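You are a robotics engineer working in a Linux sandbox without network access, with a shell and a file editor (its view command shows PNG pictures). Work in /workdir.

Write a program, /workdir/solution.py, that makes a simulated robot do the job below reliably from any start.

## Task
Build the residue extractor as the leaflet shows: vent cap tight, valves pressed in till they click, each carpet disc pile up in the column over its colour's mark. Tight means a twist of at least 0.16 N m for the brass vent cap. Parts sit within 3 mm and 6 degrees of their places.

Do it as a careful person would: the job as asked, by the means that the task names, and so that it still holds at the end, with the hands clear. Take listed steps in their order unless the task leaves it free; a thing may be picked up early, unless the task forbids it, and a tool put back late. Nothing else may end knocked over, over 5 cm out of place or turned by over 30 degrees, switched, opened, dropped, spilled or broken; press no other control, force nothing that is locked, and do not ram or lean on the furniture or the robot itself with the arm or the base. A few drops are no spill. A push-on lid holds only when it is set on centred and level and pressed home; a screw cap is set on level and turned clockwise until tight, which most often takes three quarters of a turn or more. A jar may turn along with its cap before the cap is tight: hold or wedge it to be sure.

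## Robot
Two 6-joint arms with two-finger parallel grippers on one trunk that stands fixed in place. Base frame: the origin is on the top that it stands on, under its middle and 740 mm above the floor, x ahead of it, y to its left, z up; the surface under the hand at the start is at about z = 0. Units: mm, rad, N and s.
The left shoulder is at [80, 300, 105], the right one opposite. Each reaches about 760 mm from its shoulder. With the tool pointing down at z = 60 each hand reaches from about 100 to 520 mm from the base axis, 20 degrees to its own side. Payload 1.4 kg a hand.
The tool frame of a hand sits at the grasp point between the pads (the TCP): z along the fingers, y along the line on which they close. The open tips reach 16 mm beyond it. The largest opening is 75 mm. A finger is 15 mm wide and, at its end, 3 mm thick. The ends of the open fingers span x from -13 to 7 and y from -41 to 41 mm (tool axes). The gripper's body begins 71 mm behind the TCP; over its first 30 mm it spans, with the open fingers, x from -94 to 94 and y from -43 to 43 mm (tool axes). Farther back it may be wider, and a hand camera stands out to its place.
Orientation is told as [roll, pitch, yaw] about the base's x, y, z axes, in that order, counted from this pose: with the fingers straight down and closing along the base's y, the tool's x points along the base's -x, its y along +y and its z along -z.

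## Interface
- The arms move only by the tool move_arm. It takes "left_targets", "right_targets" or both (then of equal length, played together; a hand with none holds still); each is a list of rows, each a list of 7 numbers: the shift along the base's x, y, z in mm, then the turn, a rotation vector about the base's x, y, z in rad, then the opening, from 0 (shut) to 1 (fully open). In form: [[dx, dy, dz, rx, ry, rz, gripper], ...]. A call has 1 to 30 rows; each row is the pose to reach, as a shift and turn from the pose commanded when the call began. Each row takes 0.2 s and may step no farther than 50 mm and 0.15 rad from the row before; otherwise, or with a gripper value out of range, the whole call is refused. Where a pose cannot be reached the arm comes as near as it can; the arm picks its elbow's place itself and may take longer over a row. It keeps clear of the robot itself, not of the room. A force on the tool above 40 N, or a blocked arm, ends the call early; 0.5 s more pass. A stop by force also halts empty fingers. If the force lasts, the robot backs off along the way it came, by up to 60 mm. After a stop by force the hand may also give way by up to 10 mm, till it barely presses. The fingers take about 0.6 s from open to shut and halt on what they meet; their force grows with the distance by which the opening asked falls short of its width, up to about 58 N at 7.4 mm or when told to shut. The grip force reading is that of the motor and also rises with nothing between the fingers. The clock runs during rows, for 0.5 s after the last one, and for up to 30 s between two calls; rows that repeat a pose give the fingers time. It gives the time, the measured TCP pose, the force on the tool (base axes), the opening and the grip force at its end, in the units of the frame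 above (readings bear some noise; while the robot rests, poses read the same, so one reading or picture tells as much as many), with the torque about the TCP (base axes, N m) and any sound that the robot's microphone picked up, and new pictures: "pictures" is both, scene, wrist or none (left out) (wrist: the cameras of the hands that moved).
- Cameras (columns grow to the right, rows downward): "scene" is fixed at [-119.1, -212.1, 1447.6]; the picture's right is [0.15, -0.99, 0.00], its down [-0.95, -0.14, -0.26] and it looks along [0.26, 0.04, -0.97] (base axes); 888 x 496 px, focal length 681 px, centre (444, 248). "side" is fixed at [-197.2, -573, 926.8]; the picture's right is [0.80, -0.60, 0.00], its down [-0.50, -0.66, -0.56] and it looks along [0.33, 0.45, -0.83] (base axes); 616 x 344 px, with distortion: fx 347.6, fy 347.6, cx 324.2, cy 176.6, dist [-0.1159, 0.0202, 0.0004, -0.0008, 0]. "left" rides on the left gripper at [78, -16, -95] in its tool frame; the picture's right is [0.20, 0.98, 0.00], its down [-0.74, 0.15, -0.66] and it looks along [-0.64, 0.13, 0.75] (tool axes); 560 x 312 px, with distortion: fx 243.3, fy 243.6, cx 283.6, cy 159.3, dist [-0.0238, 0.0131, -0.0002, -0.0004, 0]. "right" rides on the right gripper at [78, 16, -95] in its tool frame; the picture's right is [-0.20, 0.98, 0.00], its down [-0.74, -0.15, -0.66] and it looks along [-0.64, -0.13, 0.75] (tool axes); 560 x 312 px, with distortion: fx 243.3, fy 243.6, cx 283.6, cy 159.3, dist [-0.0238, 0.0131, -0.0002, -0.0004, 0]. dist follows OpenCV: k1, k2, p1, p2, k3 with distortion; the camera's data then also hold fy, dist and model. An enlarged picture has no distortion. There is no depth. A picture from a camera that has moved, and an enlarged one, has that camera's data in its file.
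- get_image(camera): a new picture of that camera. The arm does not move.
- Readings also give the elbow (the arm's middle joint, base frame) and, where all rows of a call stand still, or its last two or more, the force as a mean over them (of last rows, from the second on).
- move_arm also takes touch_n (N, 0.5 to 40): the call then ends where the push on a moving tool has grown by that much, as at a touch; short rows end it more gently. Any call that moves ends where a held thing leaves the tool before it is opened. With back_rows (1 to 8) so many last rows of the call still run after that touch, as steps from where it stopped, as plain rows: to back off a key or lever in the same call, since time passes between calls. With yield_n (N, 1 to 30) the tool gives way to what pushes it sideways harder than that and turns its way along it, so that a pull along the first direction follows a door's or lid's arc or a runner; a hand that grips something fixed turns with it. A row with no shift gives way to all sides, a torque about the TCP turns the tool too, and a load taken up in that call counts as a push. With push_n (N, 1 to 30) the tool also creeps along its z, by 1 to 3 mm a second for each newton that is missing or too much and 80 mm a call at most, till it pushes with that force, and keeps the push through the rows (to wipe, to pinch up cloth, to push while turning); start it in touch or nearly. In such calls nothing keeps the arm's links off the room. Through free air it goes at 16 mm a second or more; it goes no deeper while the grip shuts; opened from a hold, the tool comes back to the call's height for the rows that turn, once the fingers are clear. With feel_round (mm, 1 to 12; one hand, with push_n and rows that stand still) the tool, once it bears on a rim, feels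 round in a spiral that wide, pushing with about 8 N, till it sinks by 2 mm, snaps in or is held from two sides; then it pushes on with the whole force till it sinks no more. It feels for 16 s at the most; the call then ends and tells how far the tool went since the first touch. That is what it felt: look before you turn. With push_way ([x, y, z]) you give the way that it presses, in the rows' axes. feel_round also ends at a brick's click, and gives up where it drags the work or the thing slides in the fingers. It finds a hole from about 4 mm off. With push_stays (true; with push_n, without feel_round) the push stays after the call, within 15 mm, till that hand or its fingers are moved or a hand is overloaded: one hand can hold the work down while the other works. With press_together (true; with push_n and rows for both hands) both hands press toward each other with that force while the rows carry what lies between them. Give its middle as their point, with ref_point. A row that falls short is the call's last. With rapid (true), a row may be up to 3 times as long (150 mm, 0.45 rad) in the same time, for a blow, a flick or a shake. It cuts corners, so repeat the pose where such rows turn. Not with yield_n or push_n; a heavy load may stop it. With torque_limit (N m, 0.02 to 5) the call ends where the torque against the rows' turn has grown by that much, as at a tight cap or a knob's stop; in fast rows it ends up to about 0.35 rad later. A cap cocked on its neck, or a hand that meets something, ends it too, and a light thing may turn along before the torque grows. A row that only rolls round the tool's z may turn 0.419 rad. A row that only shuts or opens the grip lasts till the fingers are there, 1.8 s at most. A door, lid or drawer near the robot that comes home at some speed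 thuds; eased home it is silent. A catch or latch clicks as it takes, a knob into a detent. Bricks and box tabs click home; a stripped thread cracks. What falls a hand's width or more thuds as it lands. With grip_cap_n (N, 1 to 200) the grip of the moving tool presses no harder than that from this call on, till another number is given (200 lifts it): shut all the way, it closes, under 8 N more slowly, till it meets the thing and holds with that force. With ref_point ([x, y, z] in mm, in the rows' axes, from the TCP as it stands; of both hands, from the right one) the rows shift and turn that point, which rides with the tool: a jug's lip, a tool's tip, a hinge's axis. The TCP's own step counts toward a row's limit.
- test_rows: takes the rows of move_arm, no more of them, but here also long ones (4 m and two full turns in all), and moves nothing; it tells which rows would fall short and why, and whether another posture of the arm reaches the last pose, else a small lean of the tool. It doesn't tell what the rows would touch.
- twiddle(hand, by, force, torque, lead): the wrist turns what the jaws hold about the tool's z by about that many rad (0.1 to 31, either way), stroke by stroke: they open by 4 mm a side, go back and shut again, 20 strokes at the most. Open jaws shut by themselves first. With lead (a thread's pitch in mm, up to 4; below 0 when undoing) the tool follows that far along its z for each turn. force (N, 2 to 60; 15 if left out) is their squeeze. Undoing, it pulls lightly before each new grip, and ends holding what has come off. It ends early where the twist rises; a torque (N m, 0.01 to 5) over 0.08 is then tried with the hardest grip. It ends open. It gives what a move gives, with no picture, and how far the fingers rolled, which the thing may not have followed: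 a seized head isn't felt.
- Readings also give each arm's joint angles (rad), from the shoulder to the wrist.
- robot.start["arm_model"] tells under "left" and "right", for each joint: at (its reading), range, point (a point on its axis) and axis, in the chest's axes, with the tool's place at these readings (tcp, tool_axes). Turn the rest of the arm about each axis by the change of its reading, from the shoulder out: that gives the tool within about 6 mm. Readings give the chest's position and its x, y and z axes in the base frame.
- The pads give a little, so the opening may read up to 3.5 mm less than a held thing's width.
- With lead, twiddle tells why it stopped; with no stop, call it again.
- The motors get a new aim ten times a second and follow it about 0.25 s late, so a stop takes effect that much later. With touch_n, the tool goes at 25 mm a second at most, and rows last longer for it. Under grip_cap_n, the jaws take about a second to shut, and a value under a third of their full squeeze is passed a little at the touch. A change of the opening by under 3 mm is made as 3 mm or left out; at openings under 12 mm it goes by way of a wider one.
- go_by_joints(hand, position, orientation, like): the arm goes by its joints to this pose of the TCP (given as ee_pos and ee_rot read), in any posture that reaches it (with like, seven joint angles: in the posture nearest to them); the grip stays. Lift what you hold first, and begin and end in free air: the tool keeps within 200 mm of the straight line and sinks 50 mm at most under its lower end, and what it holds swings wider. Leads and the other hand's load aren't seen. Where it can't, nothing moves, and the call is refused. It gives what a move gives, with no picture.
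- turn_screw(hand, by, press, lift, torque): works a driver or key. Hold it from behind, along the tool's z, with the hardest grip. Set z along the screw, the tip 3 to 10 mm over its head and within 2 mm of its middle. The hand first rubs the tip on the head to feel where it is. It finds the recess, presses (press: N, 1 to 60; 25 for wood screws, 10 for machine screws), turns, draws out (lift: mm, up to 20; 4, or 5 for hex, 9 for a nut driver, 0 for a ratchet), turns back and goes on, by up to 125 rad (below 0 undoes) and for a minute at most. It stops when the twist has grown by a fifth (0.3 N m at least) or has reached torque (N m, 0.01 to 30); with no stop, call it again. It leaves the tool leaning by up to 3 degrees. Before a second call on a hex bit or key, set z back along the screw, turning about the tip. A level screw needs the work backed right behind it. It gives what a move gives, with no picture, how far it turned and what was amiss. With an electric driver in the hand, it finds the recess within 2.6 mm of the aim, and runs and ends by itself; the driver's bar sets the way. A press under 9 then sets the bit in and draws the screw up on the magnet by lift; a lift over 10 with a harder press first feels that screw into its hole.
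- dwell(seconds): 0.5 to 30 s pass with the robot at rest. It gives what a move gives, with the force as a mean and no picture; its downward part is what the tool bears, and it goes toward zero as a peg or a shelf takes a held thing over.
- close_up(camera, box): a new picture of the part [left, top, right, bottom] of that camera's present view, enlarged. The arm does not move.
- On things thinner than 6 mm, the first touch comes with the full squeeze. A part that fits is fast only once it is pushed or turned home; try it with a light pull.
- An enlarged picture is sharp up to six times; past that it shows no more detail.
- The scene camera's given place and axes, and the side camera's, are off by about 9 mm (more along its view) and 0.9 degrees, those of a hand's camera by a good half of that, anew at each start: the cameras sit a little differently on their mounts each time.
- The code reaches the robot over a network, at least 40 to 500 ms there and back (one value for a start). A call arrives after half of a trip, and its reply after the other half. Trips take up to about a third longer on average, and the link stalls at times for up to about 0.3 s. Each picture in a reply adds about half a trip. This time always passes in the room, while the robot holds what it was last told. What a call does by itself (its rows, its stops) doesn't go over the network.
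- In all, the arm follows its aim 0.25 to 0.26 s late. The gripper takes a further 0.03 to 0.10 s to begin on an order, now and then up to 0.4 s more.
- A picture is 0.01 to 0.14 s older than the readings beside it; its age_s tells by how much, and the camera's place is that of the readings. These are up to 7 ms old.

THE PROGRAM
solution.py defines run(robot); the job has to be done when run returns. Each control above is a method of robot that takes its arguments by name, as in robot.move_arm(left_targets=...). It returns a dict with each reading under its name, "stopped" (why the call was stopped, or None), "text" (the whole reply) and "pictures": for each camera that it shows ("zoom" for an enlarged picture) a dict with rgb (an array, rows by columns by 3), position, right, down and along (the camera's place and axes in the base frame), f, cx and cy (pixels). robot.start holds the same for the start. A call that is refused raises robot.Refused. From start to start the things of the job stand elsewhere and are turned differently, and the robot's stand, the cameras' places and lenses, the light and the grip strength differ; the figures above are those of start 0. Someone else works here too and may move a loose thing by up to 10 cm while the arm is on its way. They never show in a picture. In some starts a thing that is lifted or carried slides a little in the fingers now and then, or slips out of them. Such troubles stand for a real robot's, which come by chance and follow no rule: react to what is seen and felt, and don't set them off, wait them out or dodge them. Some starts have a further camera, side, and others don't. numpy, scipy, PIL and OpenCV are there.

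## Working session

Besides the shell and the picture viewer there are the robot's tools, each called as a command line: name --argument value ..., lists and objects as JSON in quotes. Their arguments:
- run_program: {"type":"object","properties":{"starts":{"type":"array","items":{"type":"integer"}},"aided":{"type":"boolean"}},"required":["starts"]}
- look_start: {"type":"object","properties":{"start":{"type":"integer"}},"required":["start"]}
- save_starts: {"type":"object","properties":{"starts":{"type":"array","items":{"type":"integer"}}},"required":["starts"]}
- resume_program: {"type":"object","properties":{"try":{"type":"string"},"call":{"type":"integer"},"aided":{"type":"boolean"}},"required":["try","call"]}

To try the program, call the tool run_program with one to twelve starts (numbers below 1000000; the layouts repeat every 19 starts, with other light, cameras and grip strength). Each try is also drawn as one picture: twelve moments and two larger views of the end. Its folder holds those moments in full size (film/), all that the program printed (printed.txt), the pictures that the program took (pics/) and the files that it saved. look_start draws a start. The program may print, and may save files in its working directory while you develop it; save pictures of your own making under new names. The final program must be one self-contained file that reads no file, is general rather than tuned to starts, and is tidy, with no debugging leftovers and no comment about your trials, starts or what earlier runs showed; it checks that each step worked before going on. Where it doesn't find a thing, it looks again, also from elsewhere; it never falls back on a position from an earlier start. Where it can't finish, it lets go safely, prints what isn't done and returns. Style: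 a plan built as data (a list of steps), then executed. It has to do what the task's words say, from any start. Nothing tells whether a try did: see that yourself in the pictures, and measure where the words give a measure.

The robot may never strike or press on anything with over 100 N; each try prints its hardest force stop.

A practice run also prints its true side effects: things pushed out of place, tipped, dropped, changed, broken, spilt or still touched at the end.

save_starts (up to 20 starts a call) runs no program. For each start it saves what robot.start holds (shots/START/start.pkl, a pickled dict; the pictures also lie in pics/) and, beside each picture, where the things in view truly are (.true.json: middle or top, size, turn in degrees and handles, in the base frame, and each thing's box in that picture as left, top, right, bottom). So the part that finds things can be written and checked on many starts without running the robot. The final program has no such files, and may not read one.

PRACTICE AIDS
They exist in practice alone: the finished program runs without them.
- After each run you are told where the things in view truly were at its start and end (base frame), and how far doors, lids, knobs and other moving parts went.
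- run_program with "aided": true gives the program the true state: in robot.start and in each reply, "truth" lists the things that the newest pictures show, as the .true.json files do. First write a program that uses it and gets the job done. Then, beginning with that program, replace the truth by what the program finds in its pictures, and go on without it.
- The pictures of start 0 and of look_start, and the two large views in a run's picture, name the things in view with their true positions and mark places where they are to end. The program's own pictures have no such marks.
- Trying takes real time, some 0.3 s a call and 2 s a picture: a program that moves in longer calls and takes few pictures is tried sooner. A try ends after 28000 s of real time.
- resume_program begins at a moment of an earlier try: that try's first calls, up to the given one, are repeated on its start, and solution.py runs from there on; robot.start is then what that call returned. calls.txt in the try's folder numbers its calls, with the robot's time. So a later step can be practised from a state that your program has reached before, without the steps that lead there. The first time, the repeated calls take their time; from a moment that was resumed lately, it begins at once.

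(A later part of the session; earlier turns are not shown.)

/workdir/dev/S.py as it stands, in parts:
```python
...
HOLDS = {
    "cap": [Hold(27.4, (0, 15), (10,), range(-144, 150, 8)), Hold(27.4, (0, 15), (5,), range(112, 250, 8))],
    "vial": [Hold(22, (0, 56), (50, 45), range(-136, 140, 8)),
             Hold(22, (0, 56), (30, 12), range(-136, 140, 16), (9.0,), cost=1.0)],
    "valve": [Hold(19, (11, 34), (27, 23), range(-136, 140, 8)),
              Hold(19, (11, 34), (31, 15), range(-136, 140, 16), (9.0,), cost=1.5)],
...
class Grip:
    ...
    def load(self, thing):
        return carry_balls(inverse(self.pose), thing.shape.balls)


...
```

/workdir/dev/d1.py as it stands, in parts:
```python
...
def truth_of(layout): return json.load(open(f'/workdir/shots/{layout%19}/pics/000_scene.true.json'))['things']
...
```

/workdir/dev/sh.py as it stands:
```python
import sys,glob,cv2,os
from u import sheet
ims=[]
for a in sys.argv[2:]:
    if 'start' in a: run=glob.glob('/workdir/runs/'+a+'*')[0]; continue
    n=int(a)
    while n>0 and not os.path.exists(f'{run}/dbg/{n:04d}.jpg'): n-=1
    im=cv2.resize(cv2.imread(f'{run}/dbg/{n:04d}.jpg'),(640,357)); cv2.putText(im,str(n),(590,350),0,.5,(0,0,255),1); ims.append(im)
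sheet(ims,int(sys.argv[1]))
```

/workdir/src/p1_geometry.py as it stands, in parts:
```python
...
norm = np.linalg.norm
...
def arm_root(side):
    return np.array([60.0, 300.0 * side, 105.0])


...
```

View /workdir/v/a.png

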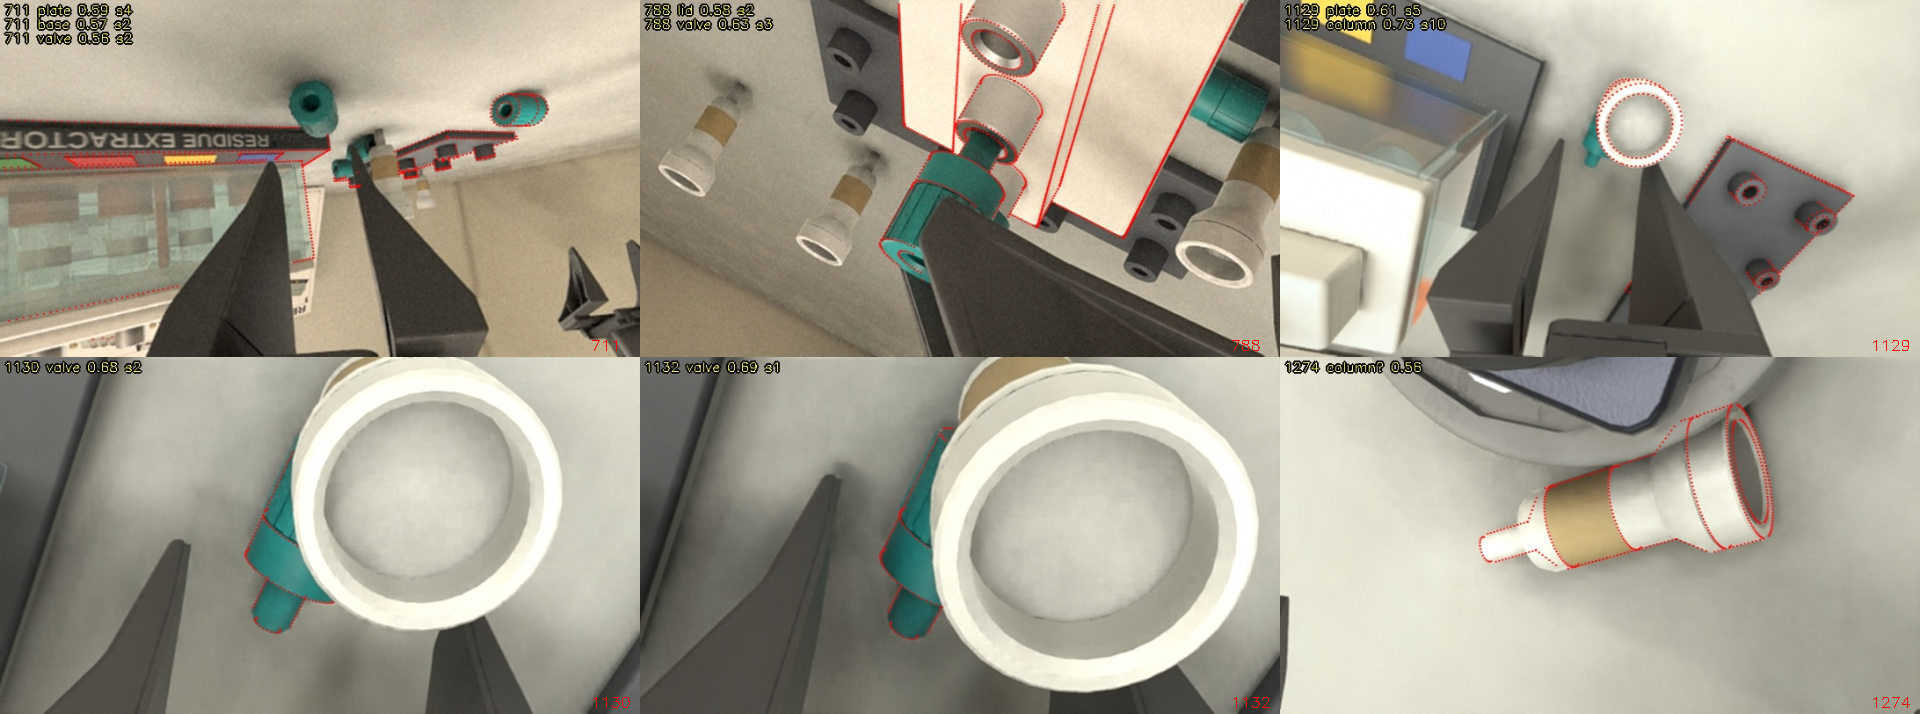

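```bash
cd /workdir/dev; grep " disc " ../runs/033_start321/out.txt | grep " ok \|BAD" | cut -c1-150; grep -h "PICK.*disc" ../runs/032_start302/out.txt ../runs/030_start283/out.txt | cut -c1-120; python - <<'E'
from d1 import *
import pickle
log=pickle.load(open('../runs/033_start321/log.pkl','rb'))
for n in list(range(1464,1470))+list(range(1477,1492)):
    m,k,r=log[n-1]
    if 'right_ee_pos' in r and m!='close_up': print(n,m,len(k.get('right_targets',[])),r['right_ee_pos'],r['right_joint angles'],r['right_force'],r['right_opening'],[l for l in r['text'].split('\n') if not l.startswith(('left','right','time_s','chest','head pan','stops so far'))][:2] if m!='get_image' else '')
E
python sh.py 3 033_start321 1477 1480 1481 1483 1501 1506; cat ../src/p5_body.py | head -75
```

```text
[201 308s]   ok  blue carpet disc [641.00 -540.00 7.00] 0 err [ 0.1  0.2 -1. ] 0.15 conf True blue
[201 308s]   ok  yellow carpet disc [493.00 -473.00 7.00] 0 err [-1.3 -0.8 -0.8] 0.17 conf True yellow
[201 308s]   ok  red carpet disc [465.00 -396.00 7.00] 0 err [-1.3 -0.3 -1. ] 0.22 conf True red
[201 308s]   ok  green carpet disc [731.00 -336.00 15.00] 0 err [-1.3  0.8 -0.9] 1.98 conf True green
[1232 1892s]   PICK right disc@[634,-542,6] final lean 40 h 10 cost 0.05 2.28
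[1256 1939s]   PICK right disc@[703,-487,6] final lean 48 h 10 cost 0.45 2.68
[1301 2007s]   PICK right disc@[486,-475,6] final lean 24 h 10 cost 0.00 1.84
[1339 2068s]   PICK right disc@[458,-399,6] final lean 24 h 10 cost 0.06 1.92
[1398 2128s]   PICK right disc@[394,-752,7] to T[ 220.  -185.9   11.6]z[ 0.    0.98 -0.17] lean 136 h 2.50 cost 0.00 1.6
[1486 2282s]   PICK right disc@[271,-630,10] final lean 56 h 10 cost 0.25 3.04
[1570 2396s]   PICK right disc@[243,-618,11] to T[ 284.2 -115.8   10.5]z[-0.71 -0.71  0.  ] lean 104 h 7 cost 0.23 0.65
[1666 2536s]   PICK right disc@[348,-718,11] final lean 56 h 10 cost 0.41 3.04
[1283 1575s]   PICK right disc@[636,-541,6] final lean 40 h 10 cost 0.06 2.27
[1319 1631s]   PICK right disc@[487,-475,6] final lean 24 h 10 cost 0.00 1.88
[1361 1690s]   PICK right disc@[460,-397,6] final lean 24 h 10 cost 0.06 1.97
1464 move_arm 0 [434.3, -240.7, 244.2] [0.154, 0.246, 0.0, 1.082, 1.337, 1.552, -0.042] [2.3, 0.7, 1.6] 29.8 []
1465 go_by_joints 0 [434.3, -240.7, 244.1] [0.154, 0.246, 0.0, 1.082, 1.337, 1.552, -0.042] [0.7, -0.3, 1.7] 29.8 []
1466 move_arm 22 [716.0, -335.5, 46.6] [-0.113, 1.196, 0.0, 0.461, 0.677, 1.276, -0.215] [10.5, -1.1, -0.1] 35.6 []
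1467 go_by_joints 0 [715.6, -336.1, 45.4] [-0.115, 1.194, 0.0, 0.469, 0.672, 1.276, -0.215] [-2.8, 1.0, 0.0] 35.6 []
1468 move_arm 5 [731.5, -337.4, 81.4] [-0.113, 1.26, 0.0, 0.248, 0.728, 1.276, -0.215] [0.9, 0.4, -0.2] 35.6 []
1469 go_by_joints 0 [724.8, -336.8, 54.4] [-0.115, 1.307, 0.0, 0.225, 0.768, 1.276, -0.215] [0.5, -0.3, -3.0] 35.6 []
1478 go_by_joints 0 [664.8, -312.7, 149.7] [-0.133, 0.684, 0.0, 1.103, 0.641, 1.412, 1.89] [2.3, -0.4, 0.9] 74.7 []
1479 move_arm 21 [724.1, -330.9, 81.5] [-0.014, 1.059, 0.0, 0.644, 0.52, 1.752, 0.192] [-12.7, -0.2, -2.1] 36.3 []
1482 move_arm 9 [726.1, -331.8, 41.1] [-0.012, 1.107, 0.0, 0.698, 0.447, 1.761, 0.175] [6.4, 0.0, 1.1] 36.3 []
1484 move_arm 4 [725.7, -331.8, 41.6] [-0.012, 1.105, 0.0, 0.696, 0.454, 1.758, 0.178] [11.2, 0.0, 2.6] 36.3 []
1485 move_arm 4 [725.4, -331.9, 41.5] [-0.014, 1.103, 0.0, 0.7, 0.454, 1.756, 0.182] [2.8, -0.2, 0.2] 36.3 []
1486 move_arm 2 [721.4, -330.6, 41.0] [-0.014, 1.087, 0.0, 0.724, 0.456, 1.749, 0.182] [-7.0, 0.3, -1.9] 36.3 []
1487 move_arm 2 [721.9, -329.7, 41.0] [-0.012, 1.091, 0.0, 0.719, 0.457, 1.749, 0.185] [7.5, -0.4, 2.5] 36.3 []
1488 move_arm 2 [721.8, -330.0, 41.0] [-0.012, 1.089, 0.0, 0.723, 0.454, 1.751, 0.182] [-6.5, 0.2, -0.9] 36.3 []
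1489 move_arm 2 [724.4, -329.5, 43.3] [-0.01, 1.089, 0.0, 0.723, 0.44, 1.752, 0.18] [-2.4, 0.2, 1.6] 36.3 []
1490 move_arm 2 [720.7, -332.0, 40.8] [-0.012, 1.089, 0.0, 0.721, 0.459, 1.763, 0.18] [0.7, -0.1, 1.6] 36.3 []
1491 move_arm 2 [720.9, -331.9, 41.1] [-0.012, 1.089, 0.0, 0.721, 0.459, 1.763, 0.18] [-0.3, -0.6, 0.3] 0.0 []
# ------------------------------------------------------- the robot's own body

FULL_OPENING = 75.0
FINGER_TIP, FINGER_FRONT = 15.5, 7.0


def finger_back(z):
    return np.interp(z, (-60, -50, -40, -20, 0, FINGER_TIP), (-96, -90, -66, -42, -20, -6))


def finger_thickness(z):
    return np.interp(z, (-60, -42, -12, FINGER_TIP), (27, 20, 7.7, 2.8))


@lru_cache(maxsize=64)
def finger_shape(opening):
    """The fingers as the hand's own camera sees them, in the tool frame."""
    tip, outer, knee = (5.8, 0.1, 14.3), (6.5, 2.8, 14.9), (6.6, 7.7, -13.4)
    heel, waist = (-6.4, 0.1, 14), [(6.6, 1.4, -13.4), (-29.2, 0.7, -13.4), (-29.2, 5, -13.4)]
    root = list(itertools.product((7, -70), (3, 28), (-62,)))
    shape = Shape().box((-98, 12), (-43, 43), (-86, -61))
    for sign in (-1, 1):
        def placed(*corners):
            return (np.array(corners) + [0, opening / 2, 0]) * [1, sign, 1]
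        shape.line(*placed((6.9, 19.7, -43), knee, outer, tip, heel, (-36.3, 0.8, -22)))
        shape.bulk(placed(tip, outer, knee, heel, (-6.4, 2.8, 14), *waist))
        shape.bulk(placed(knee, *waist, *root))
    return shape


@lru_cache(maxsize=64)
def finger_balls(opening):
    balls = []
    for z in (14, 11, 7.5, 3.5, -1, -6, -12, -19, -28, -38, -50):
        radius = finger_thickness(z) / 2
        back, front = finger_back(z) + radius, FINGER_FRONT - radius
        for x in (back, *spaced([back], [front], 2 * radius + 1)[:, 0]):
            balls += [(x, sign * (opening / 2 + radius), z, radius) for sign in (-1, 1)]
    return np.array(balls)


@lru_cache(maxsize=2)
def palm_balls(side):
    rail = [(x, y, -73, 16) for x in (-85, -64, -43, -22, -1) for y in (-31, -10, 10, 31)]
    motor = [(-44, 0, -105, 34), (-44, 0, -135, 34), (-86, 0, -103, 20), (-44, 0, -166, 40)]
    stalk = [(x, -side * x / 5, -121, 14) for x in (-5, 15, 35, 55)]
    return np.array(rail + motor + stalk + [(84, -17 * side, -108, 22)], float)


UPPER_ARM = np.array([(0, 0, 0, 48), (-4, 0, 50, 46)] + [(-4, 0, z, 38) for z in np.linspace(100, 264, 4)])
FOREARM = np.array([(-60, 0, z, 38) for z in np.linspace(30, 245, 6)])
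WRIST_MOTOR = np.array([(x, y, z, 19.0) for x in (-54, -77)
                        for y, z in ((0, 87), (15, 77), (-15, 77), (12, 58), (-12, 58), (0, 44))])


def link_balls(frames):
    """Balls along the upper arm (first six), the forearm and the motor beside the wrist."""
    return np.vstack([carry_balls(pose, balls) for pose, balls in zip(frames[1:], (UPPER_ARM, FOREARM, WRIST_MOTOR))])


def arm_balls(side, joints, opening):
    frames = joint_frames(side, joints)
    hand = np.vstack([palm_balls(side), finger_balls(round(opening))[::3] + [0, 0, 0, 4]])
    return np.vstack([link_balls(frames), carry_balls(frames[-1], hand)])


def lowest_point(balls):
    return float((balls[:, 2] - balls[:, 3]).min())


def ball_gap(one, other):
    apart = norm(one[:, None, :3] - other[:, :3], axis=2)
    return float((apart - one[:, 3:] - other[:, 3]).min())
```

View /workdir/v/a.png

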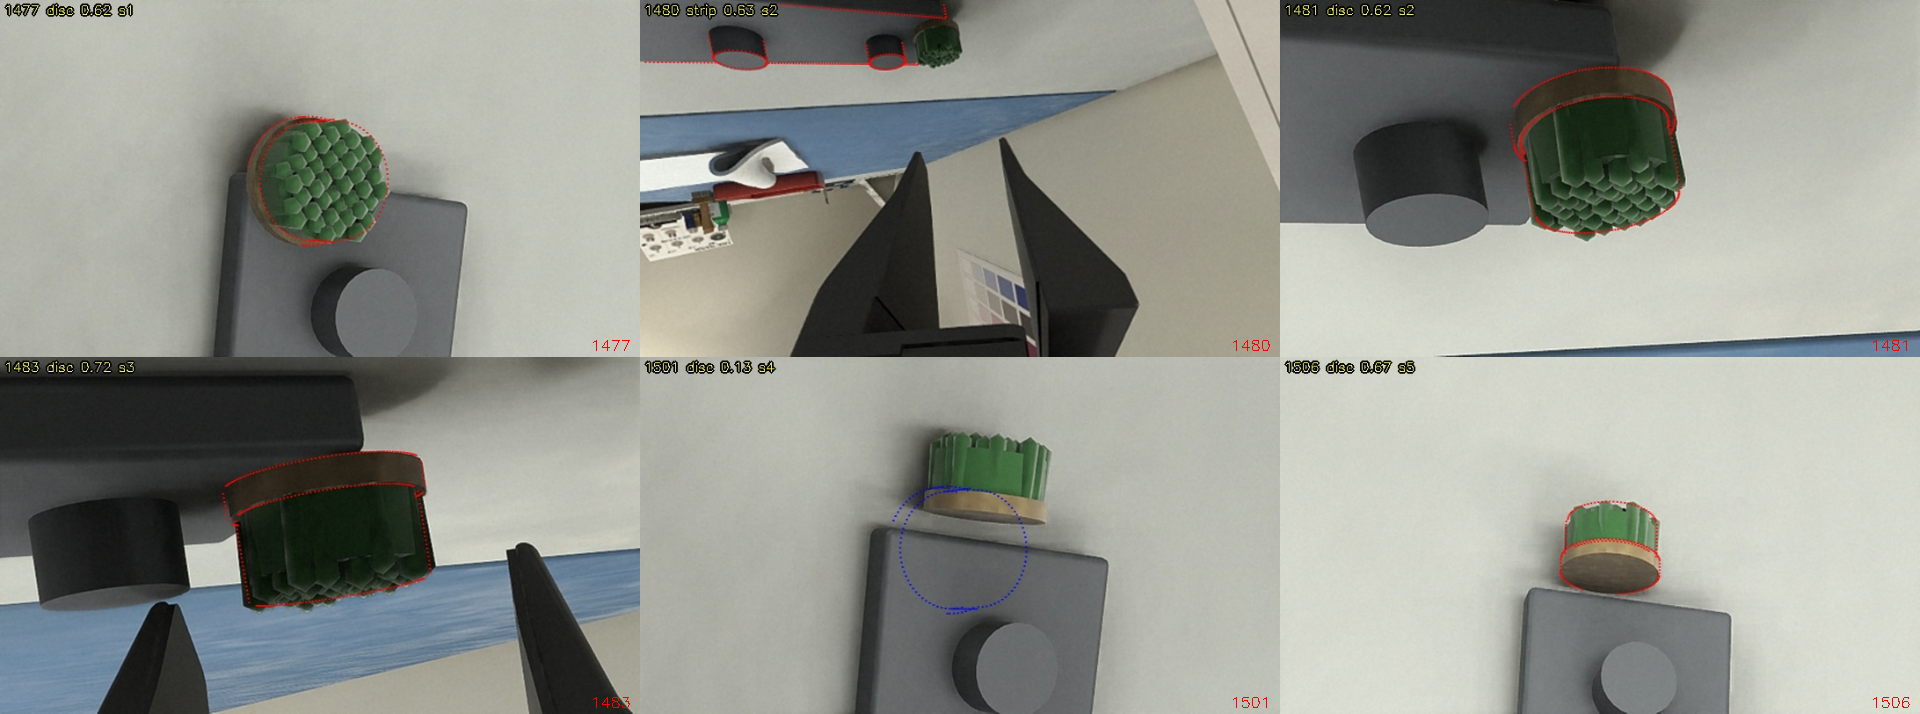

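```bash
cd /workdir/dev; python - <<'E'
from d1 import *
for L in range(19):
    ts=truth_of(L)
    far=[(round(float(min(norm((np.array(t['centre'])-arm_root(s))[:2]) for s in (1,-1)))),t['name'][:12],t['centre']) for t in ts if t['name'].split()[-1] in HOLDS]
    print(L,sorted(far)[-2:])
E
grep -h "green carpet" ../runs/*_start{283,302,264,245}/out.txt | cut -c1-120;  sed -n 1,75p ../src/p1_geometry.py | grep -n "JOINT\|LINKS\|AXES" ; grep -n "def solve_joints" -A45 ../src/p1_geometry.py
```

```text
0 [(431, 'filter colum', [489.0, 264.0, 34.0]), (475, 'orange vial ', [435.0, -8.0, 31.0])]
1 [(410, 'blue carpet ', [448.0, -434.0, 7.0]), (455, 'filter colum', [432.0, 38.0, 34.0])]
2 [(498, 'red carpet d', [487.0, -557.0, 7.0]), (503, 'filter colum', [479.0, 22.0, 34.0])]
3 [(467, 'collecting v', [503.0, -447.0, 28.0]), (489, 'collecting v', [508.0, -495.0, 28.0])]
4 [(472, 'collecting v', [433.0, -589.0, 28.0]), (535, 'blue carpet ', [440.0, -677.0, 7.0])]
5 [(465, 'filter colum', [524.0, 270.0, 34.0]), (488, 'teal flow va', [483.0, 57.0, 10.0])]
6 [(437, 'teal flow va', [485.0, 200.0, 10.0]), (466, 'orange vial ', [441.0, 31.0, 31.0])]
7 [(451, 'orange vial ', [446.0, 66.0, 31.0]), (513, 'teal flow va', [573.0, 314.0, 10.0])]
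8 [(490, 'teal flow va', [546.0, 240.0, 10.0]), (499, 'collecting v', [540.0, -438.0, 28.0])]
9 [(456, 'collecting v', [510.0, -376.0, 28.0]), (469, 'orange vial ', [432.0, -15.0, 31.0])]
10 [(469, 'green carpet', [453.0, -556.0, 7.0]), (483, 'teal flow va', [463.0, 33.0, 10.0])]
11 [(454, 'filter colum', [462.0, -88.0, 34.0]), (624, 'collecting v', [562.0, -671.0, 28.0])]
12 [(439, 'collecting v', [498.0, -324.0, 28.0]), (464, 'orange vial ', [430.0, 20.0, 31.0])]
13 [(407, 'filter colum', [459.0, 220.0, 34.0]), (470, 'orange vial ', [435.0, 16.0, 31.0])]
14 [(520, 'collecting v', [409.0, -685.0, 28.0]), (524, 'filter colum', [503.0, -20.0, 34.0])]
15 [(461, 'orange vial ', [411.0, -1.0, 31.0]), (502, 'filter colum', [484.0, 31.0, 34.0])]
16 [(456, 'teal flow va', [468.0, 96.0, 10.0]), (519, 'collecting v', [547.0, -478.0, 28.0])]
17 [(672, 'green carpet', [731.0, -336.0, 15.0]), (712, 'collecting v', [759.0, -435.0, 28.0])]
18 [(442, 'filter colum', [478.0, 155.0, 34.0]), (464, 'orange vial ', [431.0, -21.0, 31.0])]
[184 274s]   BAD green carpet disc [731.00 -336.00 15.00] 0 err [ -90.4 -203.9   -9. ] 0.30 conf True blue
[228 425s]   BAD green carpet disc [731.00 -336.00 15.00] 0 err [ -93.2 -206.    -9. ] 0.08 conf True blue
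[159 267s]   BAD green carpet disc [731.00 -336.00 15.00] 0 err [-5.2  7.9 -1.7] 1.51 conf False green
143:def solve_joints(side, poses):
144-    """Joint angles for one tool pose or an array of them; NaN out of reach."""
145-    axes = poses[..., :3, :3]
146-    wrist = poses[..., :3, 3] - axes @ LINKS[5] - arm_root(side)
147-    swivel = np.arctan2(wrist[..., 1], wrist[..., 0])
148-    cos, sin = np.cos(swivel)[..., None], np.sin(swivel)[..., None]
149-    ahead = cos * axes[..., 0, :] + sin * axes[..., 1, :]
150-    across = cos * axes[..., 1, :] - sin * axes[..., 0, :]
151-    pitch = (np.arctan2(ahead[..., 2], axes[..., 2, 2]) + 0.5) % (2 * np.pi) - 0.5
152-    out = np.hypot(wrist[..., 0], wrist[..., 1]) - LINKS[0][0] - LINKS[3][2] * np.sin(pitch)
153-    high = wrist[..., 2] - LINKS[3][2] * np.cos(pitch)
154-    upper, fore = LINKS[1][2], norm(LINKS[2])
155-    with np.errstate(invalid="ignore"):
156-        bend = np.arccos((out ** 2 + high ** 2 - upper ** 2 - fore ** 2) / (2 * upper * fore))
157-    shoulder = np.arctan2(out, high) - np.arctan2(fore * np.sin(bend), upper + fore * np.cos(bend))
158-    elbow = bend - math.atan2(LINKS[2][0], LINKS[2][2])
159-    return np.stack([swivel, shoulder, elbow, pitch - shoulder - elbow,
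160-                     -np.arcsin(np.clip(across[..., 2], -1, 1)),
161-                     np.arctan2(across[..., 0], across[..., 1])], axis=-1)
162-
163-
164-def within_stops(joints):
165-    return np.clip(joints, JOINT_LOW + 0.004, JOINT_HIGH - 0.004)
166-
167-
168-def kept_within_stops(side, joints, pose):
169-    """The joint angles for a pose, brought within their stops at the cost of the tool's turn."""
170-    weights = np.repeat([1.0, 25.0], 3)
171-    for _ in range(4 if joint_room(joints) < 0.01 else 0):
172-        joints = within_stops(joints)
173-        free = np.minimum(joints - JOINT_LOW, JOINT_HIGH - joints) > 0.005
174-        now = tool_pose(side, joints)
175-        slopes = joint_twists(side, joints, now[:3, 3]) * weights[:, None] * free
176-        miss = twist_between(now, pose, now[:3, 3]) * weights
177-        joints = joints + np.linalg.solve(slopes.T @ slopes + np.eye(6) * 10, slopes.T @ miss)
178-    return within_stops(joints)
179-
180-
181-def joint_room(joints):
182-    """How far the joints are from their nearest stop; negative beyond it."""
183-    room = np.minimum(joints - JOINT_LOW, JOINT_HIGH - joints).min(axis=-1)
184-    return np.nan_to_num(room, nan=-1.0)grep: ../runs/*_start264/out.txt: No such file or directory
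```

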